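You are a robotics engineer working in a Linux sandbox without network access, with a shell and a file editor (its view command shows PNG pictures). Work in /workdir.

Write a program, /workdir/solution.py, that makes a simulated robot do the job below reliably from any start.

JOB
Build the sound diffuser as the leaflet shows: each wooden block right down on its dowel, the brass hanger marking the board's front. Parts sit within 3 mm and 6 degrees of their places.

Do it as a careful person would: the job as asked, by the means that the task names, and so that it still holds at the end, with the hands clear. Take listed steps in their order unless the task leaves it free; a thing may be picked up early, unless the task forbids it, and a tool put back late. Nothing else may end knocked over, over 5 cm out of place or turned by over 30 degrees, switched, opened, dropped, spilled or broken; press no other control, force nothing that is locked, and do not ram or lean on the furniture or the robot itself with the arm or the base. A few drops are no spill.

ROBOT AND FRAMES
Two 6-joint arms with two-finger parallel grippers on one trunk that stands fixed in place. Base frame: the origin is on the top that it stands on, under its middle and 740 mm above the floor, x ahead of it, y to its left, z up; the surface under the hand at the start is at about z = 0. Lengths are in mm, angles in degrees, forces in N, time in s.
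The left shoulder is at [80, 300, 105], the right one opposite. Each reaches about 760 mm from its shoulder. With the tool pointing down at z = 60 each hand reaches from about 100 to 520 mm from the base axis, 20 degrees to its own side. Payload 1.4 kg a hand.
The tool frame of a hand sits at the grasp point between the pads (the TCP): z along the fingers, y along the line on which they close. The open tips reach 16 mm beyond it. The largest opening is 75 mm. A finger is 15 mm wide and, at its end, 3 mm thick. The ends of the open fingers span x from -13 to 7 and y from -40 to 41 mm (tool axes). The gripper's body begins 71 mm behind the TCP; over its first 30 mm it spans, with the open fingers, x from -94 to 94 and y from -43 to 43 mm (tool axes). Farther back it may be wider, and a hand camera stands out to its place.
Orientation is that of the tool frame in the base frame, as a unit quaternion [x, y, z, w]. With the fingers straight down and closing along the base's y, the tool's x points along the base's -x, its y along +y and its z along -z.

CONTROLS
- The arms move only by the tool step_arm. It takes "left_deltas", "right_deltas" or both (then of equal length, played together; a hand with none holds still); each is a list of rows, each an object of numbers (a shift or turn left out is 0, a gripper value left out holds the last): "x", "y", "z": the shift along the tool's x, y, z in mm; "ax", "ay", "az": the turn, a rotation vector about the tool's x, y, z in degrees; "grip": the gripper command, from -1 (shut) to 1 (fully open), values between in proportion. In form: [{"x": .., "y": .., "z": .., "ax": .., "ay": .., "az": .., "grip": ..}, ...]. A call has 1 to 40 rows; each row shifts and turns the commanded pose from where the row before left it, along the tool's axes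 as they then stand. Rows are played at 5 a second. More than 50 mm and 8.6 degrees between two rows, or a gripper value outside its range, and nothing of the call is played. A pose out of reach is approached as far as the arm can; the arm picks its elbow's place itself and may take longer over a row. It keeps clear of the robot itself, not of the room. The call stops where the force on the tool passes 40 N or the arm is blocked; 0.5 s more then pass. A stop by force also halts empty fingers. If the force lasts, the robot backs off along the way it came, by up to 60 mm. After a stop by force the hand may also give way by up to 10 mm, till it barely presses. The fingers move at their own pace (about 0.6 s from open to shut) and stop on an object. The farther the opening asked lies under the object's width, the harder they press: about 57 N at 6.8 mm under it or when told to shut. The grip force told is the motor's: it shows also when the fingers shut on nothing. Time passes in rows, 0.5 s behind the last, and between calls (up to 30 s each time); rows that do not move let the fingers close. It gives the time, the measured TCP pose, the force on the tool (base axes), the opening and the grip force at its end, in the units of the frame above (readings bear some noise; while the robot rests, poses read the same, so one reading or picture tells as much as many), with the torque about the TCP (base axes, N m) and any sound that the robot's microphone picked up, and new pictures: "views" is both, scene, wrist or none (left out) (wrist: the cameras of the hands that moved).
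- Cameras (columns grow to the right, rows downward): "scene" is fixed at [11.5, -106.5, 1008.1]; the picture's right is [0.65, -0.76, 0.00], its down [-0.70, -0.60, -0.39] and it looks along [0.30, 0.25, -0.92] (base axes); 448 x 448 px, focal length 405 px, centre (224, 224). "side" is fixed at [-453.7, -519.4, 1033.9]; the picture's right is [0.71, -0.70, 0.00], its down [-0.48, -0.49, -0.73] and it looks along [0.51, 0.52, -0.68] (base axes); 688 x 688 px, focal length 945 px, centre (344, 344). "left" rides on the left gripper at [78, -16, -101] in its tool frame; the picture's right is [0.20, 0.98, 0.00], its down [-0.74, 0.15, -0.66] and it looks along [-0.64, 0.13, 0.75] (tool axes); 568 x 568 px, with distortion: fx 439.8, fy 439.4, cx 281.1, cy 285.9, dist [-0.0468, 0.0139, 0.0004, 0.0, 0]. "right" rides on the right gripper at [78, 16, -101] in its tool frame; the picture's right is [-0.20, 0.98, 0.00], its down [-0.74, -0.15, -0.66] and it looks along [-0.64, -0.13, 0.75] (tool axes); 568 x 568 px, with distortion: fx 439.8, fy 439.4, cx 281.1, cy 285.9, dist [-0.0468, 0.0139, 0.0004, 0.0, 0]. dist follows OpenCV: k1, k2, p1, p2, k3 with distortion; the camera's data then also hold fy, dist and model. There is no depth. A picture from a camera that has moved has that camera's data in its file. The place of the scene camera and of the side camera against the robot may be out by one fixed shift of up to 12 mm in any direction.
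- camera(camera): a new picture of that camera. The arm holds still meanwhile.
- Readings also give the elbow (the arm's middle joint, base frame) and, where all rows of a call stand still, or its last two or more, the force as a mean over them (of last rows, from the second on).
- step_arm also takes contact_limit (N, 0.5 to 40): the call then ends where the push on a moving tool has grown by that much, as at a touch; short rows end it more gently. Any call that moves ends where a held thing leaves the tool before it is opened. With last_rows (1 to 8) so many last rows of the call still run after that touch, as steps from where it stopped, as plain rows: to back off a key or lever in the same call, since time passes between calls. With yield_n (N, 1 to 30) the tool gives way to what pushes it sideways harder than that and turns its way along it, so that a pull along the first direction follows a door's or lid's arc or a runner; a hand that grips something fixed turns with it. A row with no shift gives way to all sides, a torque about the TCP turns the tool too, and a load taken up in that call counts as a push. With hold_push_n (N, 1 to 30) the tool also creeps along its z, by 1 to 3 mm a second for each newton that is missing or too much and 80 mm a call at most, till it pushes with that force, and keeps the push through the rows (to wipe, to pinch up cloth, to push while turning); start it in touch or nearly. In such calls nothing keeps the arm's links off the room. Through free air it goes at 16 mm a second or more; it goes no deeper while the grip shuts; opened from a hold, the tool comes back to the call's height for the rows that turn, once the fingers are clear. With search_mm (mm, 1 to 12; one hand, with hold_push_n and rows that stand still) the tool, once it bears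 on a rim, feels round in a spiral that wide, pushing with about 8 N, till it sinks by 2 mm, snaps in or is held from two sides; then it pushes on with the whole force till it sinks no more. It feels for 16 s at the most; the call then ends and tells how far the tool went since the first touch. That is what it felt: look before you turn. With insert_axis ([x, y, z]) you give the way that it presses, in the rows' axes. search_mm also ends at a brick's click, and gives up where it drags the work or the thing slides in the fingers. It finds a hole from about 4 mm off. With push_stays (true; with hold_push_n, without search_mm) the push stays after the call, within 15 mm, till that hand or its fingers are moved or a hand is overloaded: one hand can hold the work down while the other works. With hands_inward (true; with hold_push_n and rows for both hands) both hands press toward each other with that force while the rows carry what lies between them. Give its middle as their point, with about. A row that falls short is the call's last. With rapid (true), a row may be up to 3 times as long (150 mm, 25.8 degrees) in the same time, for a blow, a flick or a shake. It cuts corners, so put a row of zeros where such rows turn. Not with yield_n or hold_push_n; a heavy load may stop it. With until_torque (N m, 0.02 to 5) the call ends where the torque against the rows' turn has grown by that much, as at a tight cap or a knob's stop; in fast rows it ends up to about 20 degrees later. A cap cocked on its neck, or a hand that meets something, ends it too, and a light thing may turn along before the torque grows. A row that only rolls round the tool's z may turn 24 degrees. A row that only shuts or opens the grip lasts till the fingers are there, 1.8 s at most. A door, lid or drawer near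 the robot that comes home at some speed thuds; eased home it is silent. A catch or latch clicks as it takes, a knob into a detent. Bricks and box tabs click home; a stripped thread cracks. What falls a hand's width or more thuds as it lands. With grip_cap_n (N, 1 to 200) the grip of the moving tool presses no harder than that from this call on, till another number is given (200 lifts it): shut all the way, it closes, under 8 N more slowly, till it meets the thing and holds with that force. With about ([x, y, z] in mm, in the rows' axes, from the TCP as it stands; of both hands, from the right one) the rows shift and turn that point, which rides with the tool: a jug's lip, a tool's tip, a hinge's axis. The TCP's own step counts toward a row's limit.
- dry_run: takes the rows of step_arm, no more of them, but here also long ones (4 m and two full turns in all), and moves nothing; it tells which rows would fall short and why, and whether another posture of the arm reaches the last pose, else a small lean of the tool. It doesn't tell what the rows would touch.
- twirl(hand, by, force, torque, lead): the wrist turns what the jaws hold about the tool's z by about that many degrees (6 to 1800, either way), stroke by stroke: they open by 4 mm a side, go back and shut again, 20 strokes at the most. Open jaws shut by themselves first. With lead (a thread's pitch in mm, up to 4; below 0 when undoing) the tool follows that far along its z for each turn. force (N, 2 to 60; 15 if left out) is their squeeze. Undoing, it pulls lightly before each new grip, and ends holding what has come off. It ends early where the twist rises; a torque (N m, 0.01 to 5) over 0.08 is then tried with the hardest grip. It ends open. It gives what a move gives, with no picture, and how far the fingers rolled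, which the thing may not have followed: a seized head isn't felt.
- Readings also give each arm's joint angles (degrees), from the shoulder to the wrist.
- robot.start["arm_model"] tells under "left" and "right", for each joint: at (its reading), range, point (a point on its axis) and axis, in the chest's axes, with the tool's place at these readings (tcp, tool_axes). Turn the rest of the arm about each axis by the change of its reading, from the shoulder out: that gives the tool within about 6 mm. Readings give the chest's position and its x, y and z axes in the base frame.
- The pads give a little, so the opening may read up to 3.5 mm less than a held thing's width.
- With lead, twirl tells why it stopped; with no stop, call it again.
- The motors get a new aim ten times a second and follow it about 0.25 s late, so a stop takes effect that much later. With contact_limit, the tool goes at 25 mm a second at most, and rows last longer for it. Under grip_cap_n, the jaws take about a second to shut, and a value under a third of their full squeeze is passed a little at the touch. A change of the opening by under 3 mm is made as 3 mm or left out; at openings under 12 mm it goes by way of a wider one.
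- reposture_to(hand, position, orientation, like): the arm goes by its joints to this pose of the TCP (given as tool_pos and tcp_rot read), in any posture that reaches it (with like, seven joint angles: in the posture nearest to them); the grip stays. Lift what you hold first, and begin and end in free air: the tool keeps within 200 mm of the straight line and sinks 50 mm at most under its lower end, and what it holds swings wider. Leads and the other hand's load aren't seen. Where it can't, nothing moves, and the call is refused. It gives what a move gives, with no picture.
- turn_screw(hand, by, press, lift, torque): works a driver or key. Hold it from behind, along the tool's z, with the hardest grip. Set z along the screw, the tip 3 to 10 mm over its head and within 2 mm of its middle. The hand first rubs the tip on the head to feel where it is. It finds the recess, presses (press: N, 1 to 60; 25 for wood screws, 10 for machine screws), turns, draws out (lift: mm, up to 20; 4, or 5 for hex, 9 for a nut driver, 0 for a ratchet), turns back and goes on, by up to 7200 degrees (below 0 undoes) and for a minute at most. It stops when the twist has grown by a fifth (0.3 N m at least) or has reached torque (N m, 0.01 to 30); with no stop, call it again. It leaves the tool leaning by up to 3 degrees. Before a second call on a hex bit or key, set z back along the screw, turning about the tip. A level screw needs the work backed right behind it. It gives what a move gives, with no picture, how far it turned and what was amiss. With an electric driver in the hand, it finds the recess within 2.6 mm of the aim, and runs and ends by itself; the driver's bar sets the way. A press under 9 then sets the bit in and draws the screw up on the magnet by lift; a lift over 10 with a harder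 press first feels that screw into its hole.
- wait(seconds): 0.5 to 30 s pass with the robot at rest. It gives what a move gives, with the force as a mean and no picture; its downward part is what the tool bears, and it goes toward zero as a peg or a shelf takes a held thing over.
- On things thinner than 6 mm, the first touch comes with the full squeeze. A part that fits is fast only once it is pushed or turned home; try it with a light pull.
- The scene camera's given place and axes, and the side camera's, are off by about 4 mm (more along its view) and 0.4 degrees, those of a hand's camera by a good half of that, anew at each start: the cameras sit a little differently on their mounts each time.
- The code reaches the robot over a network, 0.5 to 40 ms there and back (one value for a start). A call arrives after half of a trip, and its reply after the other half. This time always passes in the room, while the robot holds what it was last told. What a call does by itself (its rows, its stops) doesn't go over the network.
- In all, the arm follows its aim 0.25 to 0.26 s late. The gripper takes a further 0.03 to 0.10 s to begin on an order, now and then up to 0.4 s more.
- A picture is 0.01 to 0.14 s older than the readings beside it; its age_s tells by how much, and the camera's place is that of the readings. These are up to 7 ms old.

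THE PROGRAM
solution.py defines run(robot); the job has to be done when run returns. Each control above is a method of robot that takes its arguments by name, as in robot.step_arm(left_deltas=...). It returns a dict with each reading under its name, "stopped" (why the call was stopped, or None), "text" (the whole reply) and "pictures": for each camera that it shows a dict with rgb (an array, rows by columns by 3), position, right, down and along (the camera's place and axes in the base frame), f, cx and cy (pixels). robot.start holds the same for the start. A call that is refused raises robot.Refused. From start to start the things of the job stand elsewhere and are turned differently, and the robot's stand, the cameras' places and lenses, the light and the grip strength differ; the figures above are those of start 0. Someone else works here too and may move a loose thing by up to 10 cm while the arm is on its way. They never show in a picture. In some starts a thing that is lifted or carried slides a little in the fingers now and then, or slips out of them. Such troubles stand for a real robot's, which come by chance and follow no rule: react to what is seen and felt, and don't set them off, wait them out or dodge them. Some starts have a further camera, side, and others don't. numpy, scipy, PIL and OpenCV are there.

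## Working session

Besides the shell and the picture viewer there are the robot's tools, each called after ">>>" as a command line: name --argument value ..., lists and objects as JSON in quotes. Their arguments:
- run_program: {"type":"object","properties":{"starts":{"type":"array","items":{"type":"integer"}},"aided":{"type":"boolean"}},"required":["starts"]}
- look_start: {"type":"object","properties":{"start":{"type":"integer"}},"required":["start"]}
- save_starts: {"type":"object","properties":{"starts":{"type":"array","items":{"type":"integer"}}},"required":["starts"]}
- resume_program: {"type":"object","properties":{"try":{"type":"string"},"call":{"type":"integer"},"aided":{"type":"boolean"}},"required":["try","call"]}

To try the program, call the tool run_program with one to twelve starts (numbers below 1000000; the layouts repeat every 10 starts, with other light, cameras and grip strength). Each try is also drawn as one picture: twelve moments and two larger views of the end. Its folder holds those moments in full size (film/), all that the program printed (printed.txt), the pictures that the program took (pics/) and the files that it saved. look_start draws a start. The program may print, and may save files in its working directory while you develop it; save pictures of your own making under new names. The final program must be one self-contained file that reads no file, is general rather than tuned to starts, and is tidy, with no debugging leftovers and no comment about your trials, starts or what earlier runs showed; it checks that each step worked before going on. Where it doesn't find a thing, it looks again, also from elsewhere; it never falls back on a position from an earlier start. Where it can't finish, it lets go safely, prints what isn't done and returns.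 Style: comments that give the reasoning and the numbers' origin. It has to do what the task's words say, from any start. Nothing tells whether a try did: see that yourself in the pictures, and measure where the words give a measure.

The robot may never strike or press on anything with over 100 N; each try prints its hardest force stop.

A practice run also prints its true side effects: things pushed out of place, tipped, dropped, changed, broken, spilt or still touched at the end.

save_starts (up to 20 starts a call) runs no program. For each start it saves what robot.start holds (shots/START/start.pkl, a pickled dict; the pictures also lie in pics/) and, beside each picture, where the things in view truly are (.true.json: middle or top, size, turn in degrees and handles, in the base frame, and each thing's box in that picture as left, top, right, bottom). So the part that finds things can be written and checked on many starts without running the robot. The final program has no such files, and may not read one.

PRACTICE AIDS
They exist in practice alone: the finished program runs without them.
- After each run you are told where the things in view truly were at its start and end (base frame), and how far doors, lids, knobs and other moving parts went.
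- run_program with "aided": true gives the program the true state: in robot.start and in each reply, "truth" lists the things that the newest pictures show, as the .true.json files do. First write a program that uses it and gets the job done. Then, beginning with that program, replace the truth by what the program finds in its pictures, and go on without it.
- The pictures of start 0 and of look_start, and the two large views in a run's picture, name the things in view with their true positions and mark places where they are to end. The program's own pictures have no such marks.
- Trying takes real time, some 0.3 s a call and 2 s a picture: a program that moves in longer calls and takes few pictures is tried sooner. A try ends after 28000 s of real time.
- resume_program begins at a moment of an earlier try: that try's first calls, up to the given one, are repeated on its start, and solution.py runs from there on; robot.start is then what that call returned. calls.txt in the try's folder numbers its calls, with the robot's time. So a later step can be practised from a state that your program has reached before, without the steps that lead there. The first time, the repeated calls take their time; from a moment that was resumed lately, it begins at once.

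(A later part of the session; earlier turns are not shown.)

```bash
cd /workdir; ls; wc -l src/*.py; cat mk.sh; cat tmp/dev.py; cat src/a_geom.py src/b_shapes.py
```

```text
mk.sh
pics
runs
shots
solution.py
src
start0
tmp
  133 src/a_geom.py
  185 src/b_shapes.py
  216 src/c_view.py
  136 src/d_find.py
   59 src/e_chain.py
  194 src/f_arm.py
  143 src/g_bench.py
  287 src/h_job.py
 1353 total
#!/bin/sh
cd /workdir; cat src/[a-z]_*.py > solution.py; for f in "$@"; do cat tmp/$f.py >> solution.py; done; python3 -c "import ast;ast.parse(open('solution.py').read())"

# ======== development hooks ========
import pickle, time, traceback, os
np.set_printoptions(precision=1, suppress=True, linewidth=200)
LOG = []
def deg(t): return t * [1, 1, 1, 57.3, 57.3, 57.3]
def draw(view, S, z=1):
    im = cv2.resize((255*(view.rgb[..., ::-1].clip(0, 255)/255)**.7).astype(np.uint8), None, fx=z, fy=z, interpolation=cv2.INTER_CUBIC)
    for c in cv2.findContours(cv2.resize(view.clear, None, fx=z, fy=z, interpolation=0), cv2.RETR_LIST, cv2.CHAIN_APPROX_SIMPLE)[0]: cv2.polylines(im, [c], True, (255, 128, 0), 1)
    for s in S:
        for u, g in zip(s.pixels, s.agree):
            cv2.circle(im, tuple((((u+.5)*z-.5)*16).round().astype(int)), int(14*z), (0, 255, 0) if g > .4 else (0, 0, 255) if g < .1 else (0, 255, 255), -1, cv2.LINE_AA, 4)
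    return im
class Spy:
    def __init__(s, robot): s.r = robot; s.start = robot.start; s.Refused = robot.Refused; s.n = 0; s.truth = robot.start.get('truth'); LOG.append(('start', {}, robot.start))
    def __getattr__(s, name):
        def call(**kw):
            s.n += 1; r = getattr(s.r, name)(**kw); LOG.append((name, kw, {k: v for k, v in r.items() if k != 'pictures'}))
            if r.get('truth'): s.truth = r['truth']
            if name == 'step_arm':
                for side in ('left', 'right'):
                    if side + '_deltas' in kw:
                        extra = {k: v for k, v in r.items() if not k.startswith(('left_', 'right_', 'chest')) and k not in ('stopped', 'text', 'time', 'truth', 'pictures') and 'joints allow' not in k}
                        print('  #%d t%.1f %s n%d' % (s.n, r['time'], side[0], len(kw[side + '_deltas'])), np.array(r[side + '_tool_pos']), 'F', np.array(r[side + '_contact_force']), 'w', r[side + '_gripper_width'], r[side + '_finger_force'], {k: v for k, v in kw.items() if 'deltas' not in k} or '', r['stopped'] or '', extra or '')
            return r
        return call
_look = Bench.look
def look(self, arm, anchor, *a, **k):
    p = arm.pose; self.last = None; arm.load_samples = None; t = time.process_time()
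    try: return _look(self, arm, anchor, *a, **k)
    finally:
        if self.last:
            view, S, share = self.last
            print('  #%d look %s %.2f' % (self.robot.n, getattr(anchor, 'colour', 'board'), share), 'jump', deg(twist_between(arm.pose, p)), 'cpu %.1f' % (time.process_time() - t),
                  *(('load %d %.2f' % arm.load_samples.support(0), deg(twist_between(arm.grasp, pose(DOWN)))) if arm.load_samples else ()))
            cv2.imwrite('look%03d.jpg' % self.robot.n, draw(view, [S] + ([arm.load_samples] if arm.load_samples else [])))
Bench.look = look
def report(self, *words): print('   ', *[deg(w) if isinstance(w, np.ndarray) and w.shape == (6,) else w for w in words])
Job.report = report
_run = run
def run(robot):
    try: _run(Spy(robot))
    except Exception: traceback.print_exc(file=__import__('sys').stdout)
    finally: pickle.dump(LOG, open('log.pkl', 'wb'))
"""Builds the sound diffuser: every block on its dowel, as the leaflet shows.

The blocks stand 1.4 mm apart on the board, while the arms' readings are out by
millimetres and degrees.  So everything is measured by fitting the edges of known
shapes to pictures:

  1. The fixed camera finds the board, the blocks and the leaflet, whose plan is read.
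  2. Each hand looks at the board; that calibrates the arm against it.
  3. The blocks go on in the leaflet's order.  Each is looked at, gripped by its top,
     measured in the fingers, lowered over its dowel, pressed home and checked.

Lengths are in mm.  The "world" is the base frame as the fixed camera sees it.
"""
import itertools
from collections import namedtuple

import cv2
import numpy as np
from scipy import linalg, ndimage
from scipy.spatial.transform import Rotation

# The kit, measured in close pictures.  The leaflet's steps go from the shortest block
# to the tallest, so the top 21 mm of a block stand free for the fingers.
HEIGHT = {"white": 26.0, "red": 47.0, "blue": 68.0, "black": 89.0}
SIDE = 35.0                 # width of every block
EASED = 1.2                 # radius of a block's edges
PITCH = 36.4                # from dowel to dowel
BOARD_OUTER, BOARD_INNER = 81.9, 73.1       # half widths, outside and inside the rim
BOARD_FOOT, FLOOR, RIM, DOWEL_TOP = 3.5, 18.2, 23.5, 31.3       # heights over the table
DOWEL_RADIUS, DOWEL_TIP_RADIUS = 4.0, 3.0
HANGER_END, HANGER_HALF, HANGER_Z = 104.0, 13.1, 7.9
CELLS = list(itertools.product(range(4), repeat=2))     # (row from the back, column from the left)

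# The leaflet, measured from two cameras.  It leans back; its "from above" panel is a
# scale drawing of the board, 76 mm up the sheet and 86 mm from the sheet's right edge.
LEAFLET_LEAN = 60.0
PANEL_HALF, PANEL_UP = 45.8, 75.8
SHEET = ((-76.0, -86.0, -40.0), (231.0, 337.0, 0.0))    # corners, from the panel's middle


class Trouble(Exception):
    """A step did not work; the caller looks again and tries anew."""


# --------------------------------------------------------------------------------------
# Poses
# --------------------------------------------------------------------------------------
def turn(vector):
    """Rotation matrix of a rotation vector in radians."""
    return cv2.Rodrigues(np.array(vector, float))[0]


def turn_vector(matrix):
    return Rotation.from_matrix(matrix).as_rotvec()


def about_y(degrees):
    return turn([0, np.radians(degrees), 0])


def about_z(degrees):
    return turn([0, 0, np.radians(degrees)])


def pose(rotation=np.eye(3), position=(0, 0, 0)):
    frame = np.eye(4)
    frame[:3, :3], frame[:3, 3] = rotation, position
    return frame


def squared_up(matrix):
    """The rotation nearest to a matrix whose entries were rounded."""
    left, _, right = np.linalg.svd(matrix)
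    return left @ right


def inverse(frame):
    return pose(frame[:3, :3].T, -frame[:3, :3].T @ frame[:3, 3])


def apply(frame, points):
    return np.asarray(points, float) @ frame[:3, :3].T + frame[:3, 3]


def shifted(frame, shift):
    return pose(frame[:3, :3], frame[:3, 3] + shift)


def raised(frame, height):
    return shifted(frame, (0, 0, height))


def nudged(frame, twist):
    """The frame shifted by twist[:3] and turned about its origin by twist[3:]."""
    return pose(turn(twist[3:]) @ frame[:3, :3], frame[:3, 3] + twist[:3])


def twist_between(goal, frame):
    """The twist that nudges frame onto goal."""
    return np.r_[goal[:3, 3] - frame[:3, 3], turn_vector(goal[:3, :3] @ frame[:3, :3].T)]


def spread(shift, degrees, axes=np.eye(3)):
    """The doubt of a pose, as the root of its twist's covariance.

    shift and degrees are standard deviations: one value, or one for each of the axes.
    """
    return linalg.block_diag(axes * shift, axes * np.radians(degrees))


def blend(start, end, share):
    return nudged(start, share * twist_between(end, start))


def yaw_of(frame):
    return np.degrees(np.arctan2(frame[1, 0], frame[0, 0]))


def length(vectors):
    return np.linalg.norm(vectors, axis=-1)


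def unit(vectors):
    return vectors / (length(vectors)[..., None] + 1e-12)


def grid(*axes):
    """All combinations of the given coordinates, one point a row."""
    return np.stack(np.meshgrid(*axes, indexing="ij"), -1).reshape(-1, len(axes)).astype(float)


FIXED = spread(1e-3, 1e-3)      # the doubt of something that a fit may not move


# --------------------------------------------------------------------------------------
# Shapes.  A body has a pose, boxes (low and high corner) that hide and obstruct, and
# edges: rows of point, direction and kind (a step in colour, or a drawn line).
# --------------------------------------------------------------------------------------
STEP, LINE = 0, 1
SAMPLE_GAP = 4.0            # between the points on an edge


def segment(start, end, kind=STEP):
    """Points along an edge, leaving out 2 mm at each end, where other edges disturb."""
    start, end = np.asarray(start, float), np.asarray(end, float)
    span, direction = length(end - start) - 4, unit(end - start)
    count = max(1, round(span / SAMPLE_GAP))
    along = 2 + (np.arange(count) + 0.5) * span / count
    return np.c_[start + along[:, None] * direction, np.tile(direction, (count, 1)),
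                 np.full(count, kind)]


def box_edges(low, high, eye, radius=0.0):
    """The edges of a box that face the eye, where they appear if eased by radius."""
    corners, edges = np.array([low, high], float), []
    for k, (a, b) in itertools.product(range(3), itertools.product((0, 1), repeat=2)):
        i, j = (k + 1) % 3, (k + 2) % 3
        start, outward = corners[0].copy(), np.zeros(3)
        start[i], start[j] = corners[a, i], corners[b, j]
        outward[i], outward[j] = 2 * a - 1, 2 * b - 1
        end = start.copy()
        end[k] = corners[1, k]
        faces_seen = np.sum(outward * (eye - start) > 0)
        if faces_seen == 0:
            continue
        crest = unit(outward)
        if faces_seen == 1:     # an outline lies where the sight line grazes the rounding
            crest = unit(np.cross(end - start, eye - start))
            crest *= np.sign(crest @ outward)
        inset = radius * (crest - outward)
        edges.append(segment(start + inset, end + inset))
    return edges


def cell_middle(cell, z=0.0):
    return np.array([(1.5 - cell[0]) * PITCH, (1.5 - cell[1]) * PITCH, z])


class Body:
    base = None             # the body that this one rides on, if any
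    doubt = FIXED           # how far a fit may move it

    def __init__(self, frame, boxes=()):
        self.pose, self.boxes = frame, [np.array(box, float) for box in boxes]

    def hides(self, eye, points, inset):
        """Which points lie behind this body, shrunk by inset, as seen from the eye."""
        local = inverse(self.pose)
        eye = apply(local, eye)
        rays = apply(local, points) - eye + 1e-9
        hidden = np.zeros(len(points), bool)
        for low, high in self.boxes:
            first, second = (low + inset - eye) / rays, (high - inset - eye) / rays
            enter, leave = np.minimum(first, second).max(1), np.maximum(first, second).min(1)
            hidden |= (enter < leave) & (leave > 0) & (enter < 1 - 1.5 / length(rays))
        return hidden

    def distance(self, points):
        """From each point to the body; below zero inside it."""
        local, nearest = apply(inverse(self.pose), points), np.inf
        for low, high in self.boxes:
            beyond = np.maximum(low - local, local - high)
            gap = length(np.maximum(beyond, 0)) + np.minimum(beyond.max(-1), 0)
            nearest = np.minimum(nearest, gap)
        return nearest


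class Block(Body):
    """Its frame is at its middle, with z along it and the hole at the low end."""

    def __init__(self, colour, frame):
        self.colour, self.height = colour, HEIGHT[colour]
        self.half = np.array([SIDE, SIDE, self.height]) / 2
        self.cell = None    # where it sits on the board
        super().__init__(frame, [(-self.half, self.half)])

    def edges(self, eye):
        return np.vstack(box_edges(-self.half, self.half, eye, EASED))

    def corners(self):
        return apply(self.pose, grid(*zip(-self.half, self.half)))

    def skin(self):
        """Points on its sides, in its own frame, for collision checks."""
        points = grid(*[np.linspace(-half, half, 2 + int(half / 6)) for half in self.half])
        return points[abs(points[:, :2]).max(1) == SIDE / 2]


class Board(Body):
    """Its frame is on the table under its middle, with x away from the hanger."""

    def __init__(self, frame):
        self.plan = {}      # cell: colour; cells without a dowel are left out
        out, inner = BOARD_OUTER, BOARD_INNER
        super().__init__(frame, [
            ((-out, -out, BOARD_FOOT), (out, out, FLOOR)),
            ((-out, -out, FLOOR), (-inner, out, RIM)), ((inner, -out, FLOOR), (out, out, RIM)),
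            ((-out, -out, FLOOR), (out, -inner, RIM)), ((-out, inner, FLOOR), (out, out, RIM))])

    def seat(self, cell):
        """The pose of the block that sits right down in this cell."""
        return self.pose @ pose(position=cell_middle(cell, FLOOR + HEIGHT[self.plan[cell]] / 2))

    def edges(self, eye):
        out, inner = BOARD_OUTER, BOARD_INNER
        edges = box_edges((-out, -out, BOARD_FOOT), (out, out, RIM), eye)
        for at, z, kind in ((-inner, RIM, STEP), (inner, RIM, STEP), (-PITCH, FLOOR, LINE),
                            (0, FLOOR, LINE), (PITCH, FLOOR, LINE)):
            edges += [segment((at, -inner, z), (at, inner, z), kind),
                      segment((-inner, at, z), (inner, at, z), kind)]
        hanger = [(-out, -HANGER_HALF, HANGER_Z), (-HANGER_END, -HANGER_HALF, HANGER_Z),
                  (-HANGER_END, HANGER_HALF, HANGER_Z), (-out, HANGER_HALF, HANGER_Z)]
        edges += [segment(*pair) for pair in zip(hanger, hanger[1:])]
        for cell in self.plan:
            foot, top = cell_middle(cell, FLOOR), cell_middle(cell, DOWEL_TOP)
            away = unit((foot - eye) * (1, 1, 0))
            across = np.array([-away[1], away[0], 0])
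            for flank in (-DOWEL_RADIUS * across, DOWEL_RADIUS * across):
                edges.append(segment(foot + flank, top + flank - (0, 0, 1.5)))
            edges.append(np.r_[top + DOWEL_TIP_RADIUS * away, across, STEP][None])
        return np.vstack(edges)


class Leaflet(Body):
    """Its frame is at the middle of the plan, with x up the sheet and z out of it."""
    SCALE = PANEL_HALF / BOARD_OUTER

    def __init__(self, frame):
        super().__init__(frame, [SHEET])

    def edges(self, eye):
        edges = []
        for at, half in [(at * PITCH * self.SCALE, BOARD_INNER * self.SCALE) for at in (-1, 0, 1)] \
                + [(-PANEL_HALF, PANEL_HALF), (PANEL_HALF, PANEL_HALF)]:
            edges += [segment((at, -half, 0), (at, half, 0)), segment((-half, at, 0), (half, at, 0))]
        return np.vstack(edges)


class Fingers(Body):
    """The fingers' outline in the tool frame, fitted to both hand cameras' pictures."""
    # (x, distance out from the pad, z)
    PAD_EDGE = ((4.0, 0, 15.5), (-5.0, 0, 15.2), (-17.3, 0, 1.2), (-35.0, 0, -25.1))
    BACK_EDGE = ((6.9, 2.0, 15.1), (7.9, 6.4, -14.0), (9.3, 15.5, -39.9))
    # Sections from the tip to the carriage: z, least x, most x, thickness.
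    SECTIONS = ((15.5, -5, 6.5, 3), (1, -17.5, 7.5, 4.5), (-14, -28, 8, 7), (-28, -40, 9, 13),
                (-40, -52, 10, 21), (-48, -66, 11, 36), (-55, -94, 12, 46))

    def __init__(self, opening):
        self.opening = opening
        super().__init__(np.eye(4))

    def both(self, points):
        points = np.array(points, float) + (0, self.opening / 2, 0)
        return points * (1, -1, 1), points

    def edges(self, eye):
        return np.vstack([segment(*pair) for chain in (self.PAD_EDGE, self.BACK_EDGE)
                          for points in self.both(chain) for pair in zip(points, points[1:])])

    def hulls(self):
        """Convex pieces that cover what the hand's own camera sees of the hand."""
        rings = [grid((low, high), (0, thick), (z,)) for z, low, high, thick in self.SECTIONS]
        pieces = [piece for pair in zip(rings, rings[1:-1])
                  for piece in self.both(np.vstack(pair))]
        rail = grid((-70, 14), (-90, 90), (-67, -75))
        return pieces + [rail, *self.both(grid((-30, 14), (0, 46), (-48, -70)))]

    def skin(self):
        """Points on the sides and the underside of the hand, for collision checks."""
        sections, rings = np.array(self.SECTIONS, float), []
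        for z in np.linspace(15.5, -55, 17):
            low, high, thick = (np.interp(-z, -sections[:, 0], sections[:, k]) for k in (1, 2, 3))
            rings.append(grid(np.linspace(low, high, 2 + int((high - low) / 9)), (0, thick), (z,)))
        rail = grid(np.linspace(-94, 14, 10), np.linspace(-65, 65, 11), (-58,))
        top = grid((-94, -40, 14), (-65, 0, 65), (-100,))
        camera = grid(np.linspace(30, 98, 5), np.linspace(-36, 36, 5), (-82,))
        return np.vstack([*self.both(np.vstack(rings)), rail, top, camera])
```

```bash
cd /workdir; cat src/c_view.py src/d_find.py
```

```text
# --------------------------------------------------------------------------------------
# Pictures, and fitting shapes to them
# --------------------------------------------------------------------------------------
# Means and spreads of (log R/G, log B/G, log G), less those of the table.  Measured so,
# colours hardly depend on the light or the camera.
COLOURS = {
    "table": ((0.0, 0.0, 0.0), (0.025, 0.035, 0.28)),
    "shade": ((0.02, -0.07, -0.52), (0.025, 0.04, 0.2)),
    "wood": ((0.27, -0.39, -0.05), (0.05, 0.1, 0.35)),
    "brass": ((0.32, -0.95, -0.1), (0.05, 0.2, 0.3)),
    "white": ((0.06, -0.08, 0.45), (0.028, 0.05, 0.28)),
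    "red": ((0.8, -0.21, -0.5), (0.15, 0.12, 0.4)),
    "blue": ((-0.35, 0.42, -0.4), (0.13, 0.14, 0.45)),
    "black": ((0.075, -0.04, -0.85), (0.028, 0.05, 0.25)),
}
WORK_AREA = ((70, -300), (570, 420))        # corners of the table within the arms' reach
LEAFLET_AREA = ((420, -350), (700, 350))    # behind the parts


def stress_hue(change):
    """Doubles the part of a colour change that a shadow's edge would not show."""
    return 2 * change - change.mean(-1, keepdims=True)


class Samples:
    """Points on model edges that a view should show, and how well it does."""

    def __init__(self, points, kinds, owners, pixels, tangents):
        self.points, self.kinds, self.owners = points, kinds, owners
        self.pixels, self.tangents = pixels, tangents
        self.normals = unit(tangents)[:, ::-1] * (-1, 1)
        self.agree = np.zeros(len(points))      # 0 to 1 for each point, set by a fit
        self.covariance = None

    def support(self, index):
        """How many points of a body are in sight, and the share that the picture bears out."""
        agree = self.agree[self.owners == index]
        return len(agree), agree.sum() / max(1, len(agree))


class View:
    """A picture without its lens distortion, and the pose of its camera."""

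    def __init__(self, picture):
        self.focal = np.array([picture["f"], picture.get("fy", picture["f"])], float)
        self.centre = np.array([picture["cx"], picture["cy"]], float)
        axes = np.array([picture["right"], picture["down"], picture["along"]], float)
        self.pose = pose(squared_up(axes.T), picture["position"])
        rgb = np.ascontiguousarray(picture["rgb"])
        if picture.get("dist") is not None:
            matrix = np.vstack([np.c_[np.diag(self.focal), self.centre], (0, 0, 1)])
            maps = cv2.initUndistortRectifyMap(matrix, np.array(picture["dist"], float), None,
                                               matrix, rgb.shape[1::-1], cv2.CV_32FC1)
            rgb = cv2.remap(rgb, *maps, cv2.INTER_CUBIC, borderMode=cv2.BORDER_REPLICATE)
        self.rgb = rgb.astype(np.float32)
        self.clear = np.pad(np.ones(np.subtract(rgb.shape[:2], 10), np.uint8), 5)

        # The grain holds each pixel's edge direction as a doubled angle.  Its length
        # saturates at a change of 3 % a pixel, so faint edges count like strong ones.
        logs = stress_hue(np.log(cv2.GaussianBlur(self.rgb, (0, 0), 0.9) + 15))
        dx, dy = (cv2.Sobel(logs, cv2.CV_32F, *order) / 8 for order in ((1, 0), (0, 1)))
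        xx, yy, xy = (dx * dx).mean(2), (dy * dy).mean(2), (dx * dy).mean(2)
        self.grain = np.dstack([xx - yy, 2 * xy]) / (xx + yy + 0.03 ** 2)[..., None]

    @property
    def eye(self):
        return self.pose[:3, 3]

    def project(self, points, camera=None):
        local = apply(inverse(self.pose if camera is None else camera), points)
        return local[..., :2] / np.maximum(local[..., 2:], 1) * self.focal + self.centre

    def ray(self, pixel):
        return self.pose[:3, :3] @ np.append((pixel - self.centre) / self.focal, 1)

    def cover(self, image, points, value, camera=None):
        """Paints the outline of a convex set of points into an image."""
        corners = self.project(points, camera).clip(-5000, 5000).round().astype(np.int32)
        cv2.fillConvexPoly(image, cv2.convexHull(corners), value)

    def mask_hand(self, mount, opening):
        for hull in Fingers(opening).hulls():
            self.cover(self.clear, hull, 0, mount)
        self.clear = cv2.erode(self.clear, np.ones((5, 5), np.uint8))

    @staticmethod
    def pick(image, pixels):
        """The image at the nearest pixels; its border stands for all beyond it."""
        columns = np.rint(pixels[..., 0]).clip(0, image.shape[1] - 1).astype(int)
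        return image[np.rint(pixels[..., 1]).clip(0, image.shape[0] - 1).astype(int), columns]

    def tones(self):
        logs = np.log(cv2.GaussianBlur(self.rgb, (0, 0), 0.8) + 5)
        return np.dstack([logs[..., 0] - logs[..., 1], logs[..., 2] - logs[..., 1], logs[..., 1]])

    def colour_shares(self):
        """For each name in COLOURS, an image of how likely each pixel is of that kind."""
        tones = self.tones()
        pixels = self.project(grid(np.arange(100, 480, 5), np.arange(-230, 300, 5), (0,)))
        seen = self.pick(tones, pixels)[self.pick(self.clear, pixels) > 0]
        # The table is the commonest surface that is less red than the wooden things.
        near = seen[abs(seen[:, 0] - np.percentile(seen[:, 0], 25)) < 0.06] if len(seen) else 0
        tones = tones - np.median(np.atleast_2d(near), axis=0)
        odds = {name: (1 + (((tones - mean) / width) ** 2).sum(2) / 6) ** -4.5 / np.prod(width)
                for name, (mean, width) in COLOURS.items()}
        total = sum(odds.values()) + 1.0        # the 1 stands for any other colour
        return {name: (odd / total * self.clear).astype(np.float32) for name, odd in odds.items()}

    def samples(self, bodies, screens=()):
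        """The edge points of the bodies that neither they nor the screens hide."""
        rows = [body.edges(apply(inverse(body.pose), self.eye)) for body in bodies]
        points = np.vstack([apply(body.pose, row[:, :3]) for body, row in zip(bodies, rows)])
        along = np.vstack([row[:, 3:6] @ body.pose[:3, :3].T for body, row in zip(bodies, rows)])
        owners = np.concatenate([np.full(len(row), k) for k, row in enumerate(rows)])
        seen = np.flatnonzero(self.pick(self.clear, self.project(points)))
        for k, body in enumerate([*bodies, *screens]):
            # A block's shadow of sight is taken a little wide, so that its own outline
            # is not mistaken for an edge behind it.
            inset = np.where(owners[seen] == k, 1.0, -0.3 if isinstance(body, Block) else 0.3)
            seen = seen[~body.hides(self.eye, points[seen], inset[:, None])]
        points, half = points[seen], along[seen] * SAMPLE_GAP / 2
        return Samples(points, np.vstack(rows)[seen, 6], owners[seen], self.project(points),
                       self.project(points + half) - self.project(points - half))

    def nearest_edges(self, samples, reach):
        """Along each sample's normal: the offset of the likeliest edge, and its clearness."""
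        offsets = np.arange(-reach - 3, reach + 3.1, 0.5)
        across = offsets[None, :, None, None] * samples.normals[:, None, None]
        along = np.linspace(-0.6, 0.6, 5)[None, None, :, None] * samples.tangents[:, None, None]
        pixels = (samples.pixels[:, None, None] + across + along).astype(np.float32)
        strips = cv2.remap(self.rgb, pixels.reshape(len(pixels), -1, 2), None, cv2.INTER_LINEAR,
                           borderMode=cv2.BORDER_REPLICATE)
        profile = strips.reshape(*pixels.shape[:3], 3).mean(2)

        def filtered(width, order):
            return ndimage.gaussian_filter1d(profile, width, 1, order, mode="nearest")

        level = filtered(8, 0) + 15
        step = np.sqrt((stress_hue(2 * filtered(1.6, 1) / level) ** 2).mean(2))
        line = (8 * filtered(2.0, 2) / level).mean(2).clip(0)
        strength = np.where(samples.kinds[:, None] == LINE, line, step)
        before, here, after = strength[:, 5:-7], strength[:, 6:-6], strength[:, 7:-5]
        offsets, peak = offsets[6:-6], (here > before) & (here >= after)
        merit = peak * here / (here + 0.06) * np.exp(-0.5 * (offsets / (0.6 * reach)) ** 2)
        best = np.arange(len(merit)), merit.argmax(1)
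        before, here, after = before[best], here[best], after[best]
        vertex = 0.5 * (before - after) / np.minimum(before - 2 * here + after, -1e-9)
        clearness = peak[best] * here ** 2 / (here ** 2 + 0.03 ** 2)
        return offsets[best[1]] + 0.5 * vertex.clip(-0.5, 0.5), clearness

    def best_shift(self, samples, reach):
        """The shift in pixels that lays most samples on edges of their direction."""
        grain = cv2.GaussianBlur(self.grain * self.clear[..., None], (0, 0), 1.3)
        grain = np.pad(grain, ((reach, reach), (reach, reach), (0, 0)))
        angle = 2 * np.arctan2(samples.normals[:, 1], samples.normals[:, 0])
        wanted = np.c_[np.cos(angle), np.sin(angle)].astype(np.float32)
        size = 2 * reach + 1
        score = np.zeros((size, size), np.float32)
        for (x, y), direction in zip(np.rint(samples.pixels).astype(int), wanted):
            score += grain[y:y + size, x:x + size] @ direction
        row, column = np.unravel_index(score.argmax(), score.shape)
        return score.max(), np.array([column - reach, row - reach], float)


def move_body(body, frame, others):
    """Gives a body a new pose and takes along what rides on it."""
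    for rider in others:
        if rider.base is body:
            rider.pose = frame @ inverse(body.pose) @ rider.pose
    body.pose = frame


def fit(view, camera_doubt, bodies, reaches, screens=(), priors=None):
    """Moves the camera and the bodies, each within its doubt, onto the picture's edges.

    Edges are sought within reaches[0] pixels, then reaches[1], and so on.  The doubts are
    about the priors (camera first), or else about the poses as they are.  Neighbouring
    points err together, so each counts as if it were good to 1.5 pixels only.
    """
    movers = [view, *bodies]
    priors = [Body(frame) for frame in priors or [mover.pose for mover in movers]]
    for prior, body in zip(priors[1:], bodies):
        prior.base = body.base
    root = linalg.block_diag(camera_doubt, *[body.doubt for body in bodies])
    for reach in reaches:
        samples = view.samples(bodies, screens)
        if len(samples.points) < 6:
            samples.covariance = root @ root.T
            return samples
        offset, clearness = view.nearest_edges(samples, reach)

        local, normals = apply(inverse(view.pose), samples.points), samples.normals * view.focal
        slope = np.c_[normals, -(normals * local[:, :2]).sum(1) / local[:, 2]] / local[:, 2:]
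        slope = slope @ view.pose[:3, :3].T     # pixels along the normal per mm in the world
        columns = []
        for mover in movers:
            sign = [-1 if mover is view else mover in (body, body.base) for body in bodies]
            lever = np.cross(samples.points - mover.pose[:3, 3], slope)
            columns.append(np.c_[slope, lever] * np.array(sign)[samples.owners, None])
        jacobian = np.hstack(columns) @ root
        to_prior = np.linalg.solve(root, np.concatenate(
            [twist_between(prior.pose, mover.pose) for prior, mover in zip(priors, movers)]))

        change = np.zeros(len(root))
        for power in (1, 1, 1, 1.5, 1.5, 1.5):      # ever less weight on wrong edges
            misfit = (offset - jacobian @ change) / max(0.6, reach / 4)
            weight = clearness / (1 + misfit ** 2) ** power / 1.5 ** 2
            normal = jacobian.T @ (jacobian * weight[:, None]) + np.eye(len(root))
            change = np.linalg.solve(normal, jacobian.T @ (weight * offset) + to_prior)
        for mover, twist in zip(movers, (root @ change).reshape(-1, 6)):
            move_body(mover, nudged(mover.pose, twist), [*bodies, *priors])
    samples.agree = clearness * np.exp(-0.5 * ((offset - jacobian @ change) / 0.8) ** 2)
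    samples.covariance = root @ np.linalg.solve(normal, root.T)
    return samples


# --------------------------------------------------------------------------------------
# Finding things anywhere on the table
# --------------------------------------------------------------------------------------
STANDING = spread((4, 4, 0.3), (0.2, 0.2, 6))       # doubt of a thing just found on the table


def probes(*groups):
    """Rows of point and weight from (points, total weight) pairs."""
    return np.vstack([np.c_[points, np.full(len(points), total / len(points))]
                      for points, total in groups])


def square_ring(half, z):
    points = grid(*[np.linspace(-half, half, 7)] * 2, (z,))
    return points[abs(points[:, :2]).max(1) == half]


def lattice(area, spacing, z):
    (x0, y0), (x1, y1) = area
    return grid(np.arange(x0, x1, spacing), np.arange(y0, y1, spacing), (z,))


def sweep(view, body, share, probe, places, rotations):
    """Tries a body at all these places, in each of these rotations.

    share is an image of how well each pixel suits the body; it is summed over the probe's
    points.  Yields (score, pose), best first and 15 mm apart at least.  The score joins
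    the colour's share and that of the edges.
    """
    per_mm = view.focal[0] / view.eye[2]
    near = cv2.blur(share, [round(2 * abs(probe[:, :2]).max() * per_mm)] * 2)
    places = places[view.pick(near, view.project(places)) > 0.1]
    grain = cv2.GaussianBlur(view.grain, (0, 0), max(0.6, per_mm))
    tried = [np.zeros((0, 5))]
    for index, rotation in enumerate(rotations):
        pixels = view.project(places[:, None] + probe[:, :3] @ rotation.T)
        colour = view.pick(share, pixels) @ probe[:, 3]
        # Places within one 60 mm tile show the camera the same edges.
        tiles = np.where(colour > 0.3, (places[:, :2] + 600) // 60 @ (1000, 1), 0)
        for tile in np.unique(tiles[tiles > 0]):
            group = places[tiles == tile]
            edges = body.edges((view.eye - group.mean(0)) @ rotation)[::2]
            points = group[:, None] + edges[:, :3] @ rotation.T
            pixels = view.project(points)
            dx, dy = unit(view.project(points[0] + edges[:, 3:6] @ rotation.T) - pixels[0]).T
            wanted = np.c_[dy * dy - dx * dx, -2 * dx * dy]
            edge = (view.pick(grain, pixels) * wanted).sum(2).mean(1)
            score = np.sqrt(colour[tiles == tile]) * edge
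            tried.append(np.c_[score, group, np.full(len(group), index)])
    tried = np.vstack(tried)
    while len(tried):
        score, *place, index = tried[tried[:, 0].argmax()]
        yield score, pose(rotations[int(index)], place)
        tried = tried[length(tried[:, 1:4] - place) > 15]


def find_board(view, shares):
    """The board's pose, or None.  It is a wooden rim with a brass tab outside one side."""
    board = Board(np.eye(4))
    rim = probes((square_ring((BOARD_INNER + BOARD_OUTER) / 2, RIM), 1),
                 (square_ring(BOARD_OUTER + 10, FLOOR), -1))
    tab = grid((-90, -95, -100), (-9, -6, 6, 9), (HANGER_Z,))
    found = sweep(view, board, shares["wood"], rim, lattice(WORK_AREA, 4, 0),
                  [about_z(yaw) for yaw in range(-45, 45, 3)])
    for _, frame in itertools.islice(found, 3):
        sides = [frame @ pose(about_z(90 * k)) for k in range(4)]
        brass = [view.pick(shares["brass"], view.project(apply(side, tab))).mean() for side in sides]
        board.pose, board.doubt = sides[np.argmax(brass)], STANDING
        count, share = fit(view, FIXED, [board], (3, 2, 2)).support(0)
        view.info = count, share, np.sort(brass)
        if count > 200 and share > 0.35 and max(brass) > 0.2 + sorted(brass)[2]:
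            return board.pose
    return None


# The printed colours as (log R/G, log B/G, log G), less those of the paper round them.
PRINT = {"white": (0.05, -0.07, -0.35), "red": (0.75, -0.16, -1.36), "blue": (-0.33, 0.38, -1.03),
         "black": (0.06, -0.08, -1.5), None: (0.22, -0.39, -0.85)}


def read_leaflet(view, shares):
    """The leaflet and its plan {cell: colour}, or None if not every cell reads clearly."""
    tones = view.tones()
    leaflet = Leaflet(np.eye(4))
    middles = np.array([cell_middle(cell) for cell in CELLS]) * leaflet.SCALE
    patches = middles[:, None] + grid((-5, 0, 5), (-5, 0, 5), (0,))
    margin = grid((-30, 0, 30), (-PANEL_HALF - 8, PANEL_HALF + 8), (0,))
    rim = probes((square_ring(PANEL_HALF - 2.5, 0), 1.3), (square_ring(PANEL_HALF + 7, 0), -1),
                 (middles, -0.5))
    found = sweep(view, leaflet, shares["wood"], rim,
                  lattice(LEAFLET_AREA, 2, PANEL_UP * np.sin(np.radians(LEAFLET_LEAN))),
                  [about_z(yaw) @ about_y(-LEAFLET_LEAN) for yaw in range(-24, 25, 3)])
    for _, frame in itertools.islice(found, 6):
        leaflet.pose, leaflet.doubt = frame, spread(4, (1, 2, 4))
        count, share = fit(view, FIXED, [leaflet], (3, 2, 2)).support(0)
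        pixels = view.project(apply(leaflet.pose, patches))
        paper = np.median(view.pick(tones, view.project(apply(leaflet.pose, margin))), axis=0)
        cells = np.median(view.pick(tones, pixels), axis=1) - paper
        misfit = length((cells[:, None] - list(PRINT.values())) / (0.1, 0.12, 0.3))
        view.cells = cells
        if share > 0.75 and view.pick(view.clear, pixels).all() and misfit.min(1).max() < 2.5:
            colours = [list(PRINT)[k] for k in misfit.argmin(1)]
            leaflet.doubt = FIXED
            return leaflet, {cell: colour for cell, colour in zip(CELLS, colours) if colour}
    return None


def find_blocks(view, shares, colour, count, known):
    """Up to count standing blocks of a colour, clear of the known bodies."""
    model = Block(colour, np.eye(4))
    inside = grid(*[(-0.7 * half, 0, 0.7 * half) for half in model.half])
    share, blocks = shares[colour].copy(), []

    def free(places):
        low = places * (1, 1, 0) + (0, 0, 12)
        return np.min([body.distance(low) for body in known + blocks], axis=0) > 13

    places = lattice(WORK_AREA, 3, model.height / 2)
    found = sweep(view, model, share, probes((inside, 1)), places[free(places)],
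                  [about_z(yaw) for yaw in range(0, 90, 9)])
    for score, frame in itertools.islice(found, 40):
        if len(blocks) == count or score < 0.1:
            break
        if not free(frame[None, :3, 3])[0]:
            continue
        block = Block(colour, frame)
        block.doubt = STANDING
        block.info = score, fit(view, FIXED, [block], (3, 2, 2), known + blocks).support(0)
        unexplained = view.pick(share, view.project(apply(block.pose, inside))).mean()
        block.info += (unexplained,)
        if unexplained > 0.2:
            blocks.append(block)
            view.cover(share, block.corners(), 0)
    return blocks
```

```bash
cd /workdir; cat src/e_chain.py src/f_arm.py
```

```text
# --------------------------------------------------------------------------------------
# An arm's geometry
# --------------------------------------------------------------------------------------
def angle_about(axis, start, end):
    """The turn about a unit axis that takes start's direction to end's."""
    across = start[[1, 2, 0]] * end[[2, 0, 1]] - start[[2, 0, 1]] * end[[1, 2, 0]]
    return np.arctan2(axis @ across, start @ end - (axis @ start) * (axis @ end))


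class Chain:
    """Six joints: a swivel, three parallel hinges, and two whose axes meet at the wrist.

    Angles are radians from the posture that the robot's model describes.
    """

    def __init__(self, start, side):
        model = {key: np.array(value, float) for key, value in start["arm_model"][side].items()}
        real = length(model["axis"]) > 0.5      # the model lists a seventh joint without an axis
        chest = pose(squared_up(np.transpose(start["chest axes"])), start["chest position"])
        self.limits = np.radians(model["range"] - model["at"][:, None])[real].T
        self.points = apply(chest, model["point"][real])
        self.axes = unit(model["axis"][real] @ chest[:3, :3].T)
        self.tool = chest @ pose(squared_up(model["tool_axes"].T), model["tcp"])
        self.wrist = self.points[4] + self.axes[4] * (self.axes[4] @ (self.points[5] - self.points[4]))
        # A nearly straight elbow follows its command badly, so keep it bent by 25 degrees.
        upper, fore = np.diff(self.points[1:4], axis=0)
        self.limits[0, 2] = np.radians(25) - angle_about(self.axes[2], upper, fore)

    def hinge(self, index, angle):
        rotation = turn(self.axes[index] * angle)
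        return pose(rotation, self.points[index] - rotation @ self.points[index])

    def links(self, angles):
        """How each link has moved from the model's posture."""
        return list(itertools.accumulate(map(self.hinge, range(6), angles), np.matmul))

    def tool_at(self, angles):
        return self.links(angles)[-1] @ self.tool

    def angles_for(self, tool):
        """The joint angles, elbow up and limits aside, that put the tool at this pose."""
        (base, shoulder, elbow, knuckle), (up, normal, _, _, tilt_axis, roll_axis) = \
            self.points[:4], self.axes
        motion = tool @ inverse(self.tool)
        swivel = angle_about(up, self.wrist - base, apply(motion, self.wrist) - base)
        motion = self.hinge(0, -swivel) @ motion
        pointing = motion[:3, :3] @ roll_axis
        pitch = angle_about(normal, roll_axis, pointing)
        hand = turn(normal * pitch)
        tilt = angle_about(tilt_axis, roll_axis, pointing @ hand)
        roll = angle_about(roll_axis, tilt_axis,
                           motion[:3, :3] @ tilt_axis @ hand @ turn(tilt_axis * tilt))
        span = apply(motion, self.wrist) + hand @ (knuckle - self.wrist) - shoulder
        upper, fore = elbow - shoulder, knuckle - elbow
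        cosine = (span @ span - upper @ upper - fore @ fore) / (2 * length(upper) * length(fore))
        bend = np.arccos(np.clip(cosine, -1, 1)) - angle_about(normal, upper, fore)
        lift = angle_about(normal, upper + turn(normal * bend) @ fore, span)
        return np.array([swivel, lift, bend, pitch - lift - bend, tilt, roll])


# --------------------------------------------------------------------------------------
# An arm: where its tool truly is, and how to move it
# --------------------------------------------------------------------------------------
DOWN = np.diag([-1.0, 1.0, -1.0])       # fingers down, the hand's camera on the near side
OPEN = 75.0
SAG = 13.0                  # the command lies about this far above the tool
LIMIT_MARGIN = np.radians(2)


def leaning(yaw, lean):
    """A tool's rotation with the fingertips swung forward, away from the hand's camera."""
    return about_z(yaw) @ about_y(-lean) @ DOWN


class Arm:
    """The readings come from the motors, so they miss the true pose by degrees.

    A Kalman filter learns 18 errors from the pictures: the joints' zeros, the hand's seat
    on the wrist and the arm's seat in the world.  They explain a look to about SCATTER;
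    what they leave of the last look is kept as a residual for the moves that follow it.
    """
    SCATTER = spread(0.7, 0.15)
    PRIOR = linalg.block_diag(np.radians(2) * np.eye(6), spread(2, 0.5),
                              spread((8, 8, 4), (0.7, 0.7, 1)))

    def __init__(self, robot, side):
        self.robot, self.side = robot, side
        self.sign = 1 if side == "left" else -1
        self.chain = Chain(robot.start, side)
        self.errors, self.covariance = np.zeros(18), self.PRIOR @ self.PRIOR.T
        self.residual = np.zeros(6)
        self.load = self.grasp = None       # the block that it holds, and its pose in the tool
        self.note(robot.start)
        self.told_mount = inverse(self.reading) @ View(robot.start["pictures"][side]).pose
        self.mount, self.mount_support = self.told_mount, 0
        self.calibrated = self.parked = False

    def note(self, reply):
        turned = Rotation.from_quat(reply[self.side + "_tcp_rot"]).as_matrix()
        self.reading = pose(turned, reply[self.side + "_tool_pos"])
        self.opening = reply[self.side + "_gripper_width"]
        self.force = np.array(reply[self.side + "_contact_force"], float)

    # ----- calibration -----
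    def tool_at(self, angles, errors=None):
        """The true pose of the tool when the joints read these angles."""
        errors = self.errors if errors is None else errors
        stand, hand = nudged(np.eye(4), errors[12:]), nudged(np.eye(4), errors[6:12])
        return nudged(stand @ self.chain.tool_at(angles + errors[:6]) @ hand, self.residual)

    def angles_for(self, tool):
        stand, hand = nudged(np.eye(4), self.errors[12:]), nudged(np.eye(4), self.errors[6:12])
        ideal = inverse(stand) @ nudged(tool, -self.residual) @ inverse(hand)
        return self.chain.angles_for(ideal) - self.errors[:6]

    @property
    def angles(self):
        return self.chain.angles_for(self.reading)

    @property
    def pose(self):
        return self.tool_at(self.angles)

    def expectation(self):
        """Where the filter puts the camera, how that varies with the errors, and its doubt."""
        residual, self.residual = self.residual, np.zeros(6)
        angles = self.angles
        camera = self.tool_at(angles) @ self.mount
        slope = np.transpose([twist_between(self.tool_at(angles, self.errors + step) @ self.mount,
                                            camera) / 1e-4 for step in 1e-4 * np.eye(18)])
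        self.residual = residual
        return camera, slope, slope @ self.covariance @ slope.T + self.SCATTER @ self.SCATTER.T

    def learn(self, camera, covariance):
        """Takes in the camera's pose from a fit whose prior was the expectation."""
        expected, slope, before = self.expectation()
        gain = self.covariance @ slope.T @ np.linalg.inv(before)
        self.errors = self.errors + gain @ twist_between(camera, expected)
        self.covariance = self.covariance - gain @ (before - covariance) @ gain.T
        self.trust(camera)

    def trust(self, camera):
        self.residual = np.zeros(6)
        self.residual = twist_between(camera @ inverse(self.mount), self.pose)

    def picture(self):
        view = View(self.robot.camera(camera=self.side)["pictures"][self.side])
        if self.mount_support < 0.7 and self.opening > OPEN - 1:
            self.find_fingers(view)
        view.pose = self.pose @ self.mount
        view.mask_hand(self.mount, SIDE if self.load else self.opening)
        return view

    def find_fingers(self, view):
        """The camera sits some 2 mm off its told place; the open fingers show by how much."""
        fingers = Fingers(OPEN)
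        view.pose = self.told_mount
        _, shift = view.best_shift(view.samples([fingers]), 16)
        view.pose = view.pose @ pose(position=np.r_[-shift / view.focal * length(view.eye), 0])
        samples = fit(view, spread(2, 0.3), [fingers], (4, 3, 2, 2),
                      priors=[self.told_mount, fingers.pose])
        if samples.support(0)[1] > max(0.4, self.mount_support):
            self.mount, self.mount_support = view.pose, samples.support(0)[1]

    # ----- reach -----
    def slack(self, tool):
        """For each joint, how far it stays from its limits with the tool at this pose."""
        angles = self.angles_for(raised(tool, SAG))
        return np.minimum(angles - self.chain.limits[0], self.chain.limits[1] - angles) - LIMIT_MARGIN

    def leaned_into_reach(self, tool):
        """The wrist can't fold far enough to point straight down when high or far out."""
        for _ in range(6):
            lack = -self.slack(tool)[3]
            if lack <= 0:
                break
            hinge = self.chain.hinge(0, self.angles_for(tool)[0])[:3, :3] @ self.chain.axes[3]
            tool = nudged(tool, np.r_[0, 0, 0, -hinge * (0.6 * lack + 0.004)])
        return tool

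    # ----- moving -----
    def play(self, rows, **options):
        reply = self.robot.step_arm(**{self.side + "_deltas": rows}, **options)
        self.note(reply)
        if self.load and self.opening < SIDE - 6:
            self.load = None
            raise Trouble("the block slipped out of the fingers")
        return reply["stopped"]

    def rows(self, path, speed):
        """Rows through a path of joint angles, at up to speed mm or 8 degrees a row.

        The command is offset from the reading by sag and friction.  Steps taken from the
        reading carry that offset along, whatever it is.
        """
        poses = [self.chain.tool_at(angles) for angles in [self.angles, *path]]
        twists = np.array([twist_between(*pair) for pair in zip(poses[1:], poses)])
        times = np.maximum(length(twists[:, :3]) / speed, np.degrees(length(twists[:, 3:])) / 8)
        times = np.cumsum(np.r_[0, times + 1e-6])
        # Starting and ending slowly keeps the soft arm from swinging.
        count = int(np.ceil(times[-1] * 1.35))
        pace = np.minimum(np.minimum(np.arange(count), np.arange(count)[::-1]) + 1, 3)
        marks = np.interp(np.cumsum(pace) / pace.sum() * times[-1], times, range(len(poses)))
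        rows, here = [], poses[0]
        for mark in marks:
            leg = min(int(mark), len(twists) - 1)
            there = nudged(poses[leg], twists[leg] * (mark - leg))
            step = twist_between(inverse(here) @ there, np.eye(4))
            values = np.r_[step[:3], np.degrees(step[3:])]
            rows.append(dict(zip(("x", "y", "z", "ax", "ay", "az"), values.tolist())))
            here = there
        return rows

    def follow(self, path, speed=40, opening=None, **options):
        """Returns why the arm stopped on the way, or None."""
        rows = self.rows(path, speed)
        if opening:
            rows[len(rows) // 2]["grip"] = 2 * opening / OPEN - 1
        for first in range(0, len(rows), 40):
            stopped = self.play(rows[first:first + 40], **options)
            if stopped:
                return stopped
        return None

    def line(self, *goals, speed=20, **options):
        """Goes straight to each goal in turn."""
        path = []
        for start, goal in zip((self.pose, *goals), goals):
            count = 1 + int(length(twist_between(goal, start)[:3]) / 40)
            path += [self.angles_for(blend(start, goal, (k + 1) / count)) for k in range(count)]
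        return self.follow(path, speed, **options)

    def settle(self, goal, slop, tries=2, point=np.eye(4)):
        """Steps toward the goal till a point of the tool is within slop of its place.

        Friction leaves each step about 1 mm off sideways and 2 mm in height.
        """
        for attempt in range(tries + 1):
            miss = twist_between(goal @ point, self.pose @ point)
            if length(miss[:2]) < slop and abs(miss[2]) < slop + 1.2 and length(miss[3:]) < 0.025:
                return True
            if attempt < tries:
                self.line(goal)
        return length(miss[:3]) < slop + 2.5

    def grip(self, opening, **options):
        self.play([{"grip": 2 * opening / OPEN - 1}], **options)

    def skin(self, opening=None):
        """Points on the hand and on what it holds, in the tool's frame."""
        points = Fingers(opening or self.opening).skin()
        return np.vstack([points, apply(self.grasp, self.load.skin())]) if self.load else points
```

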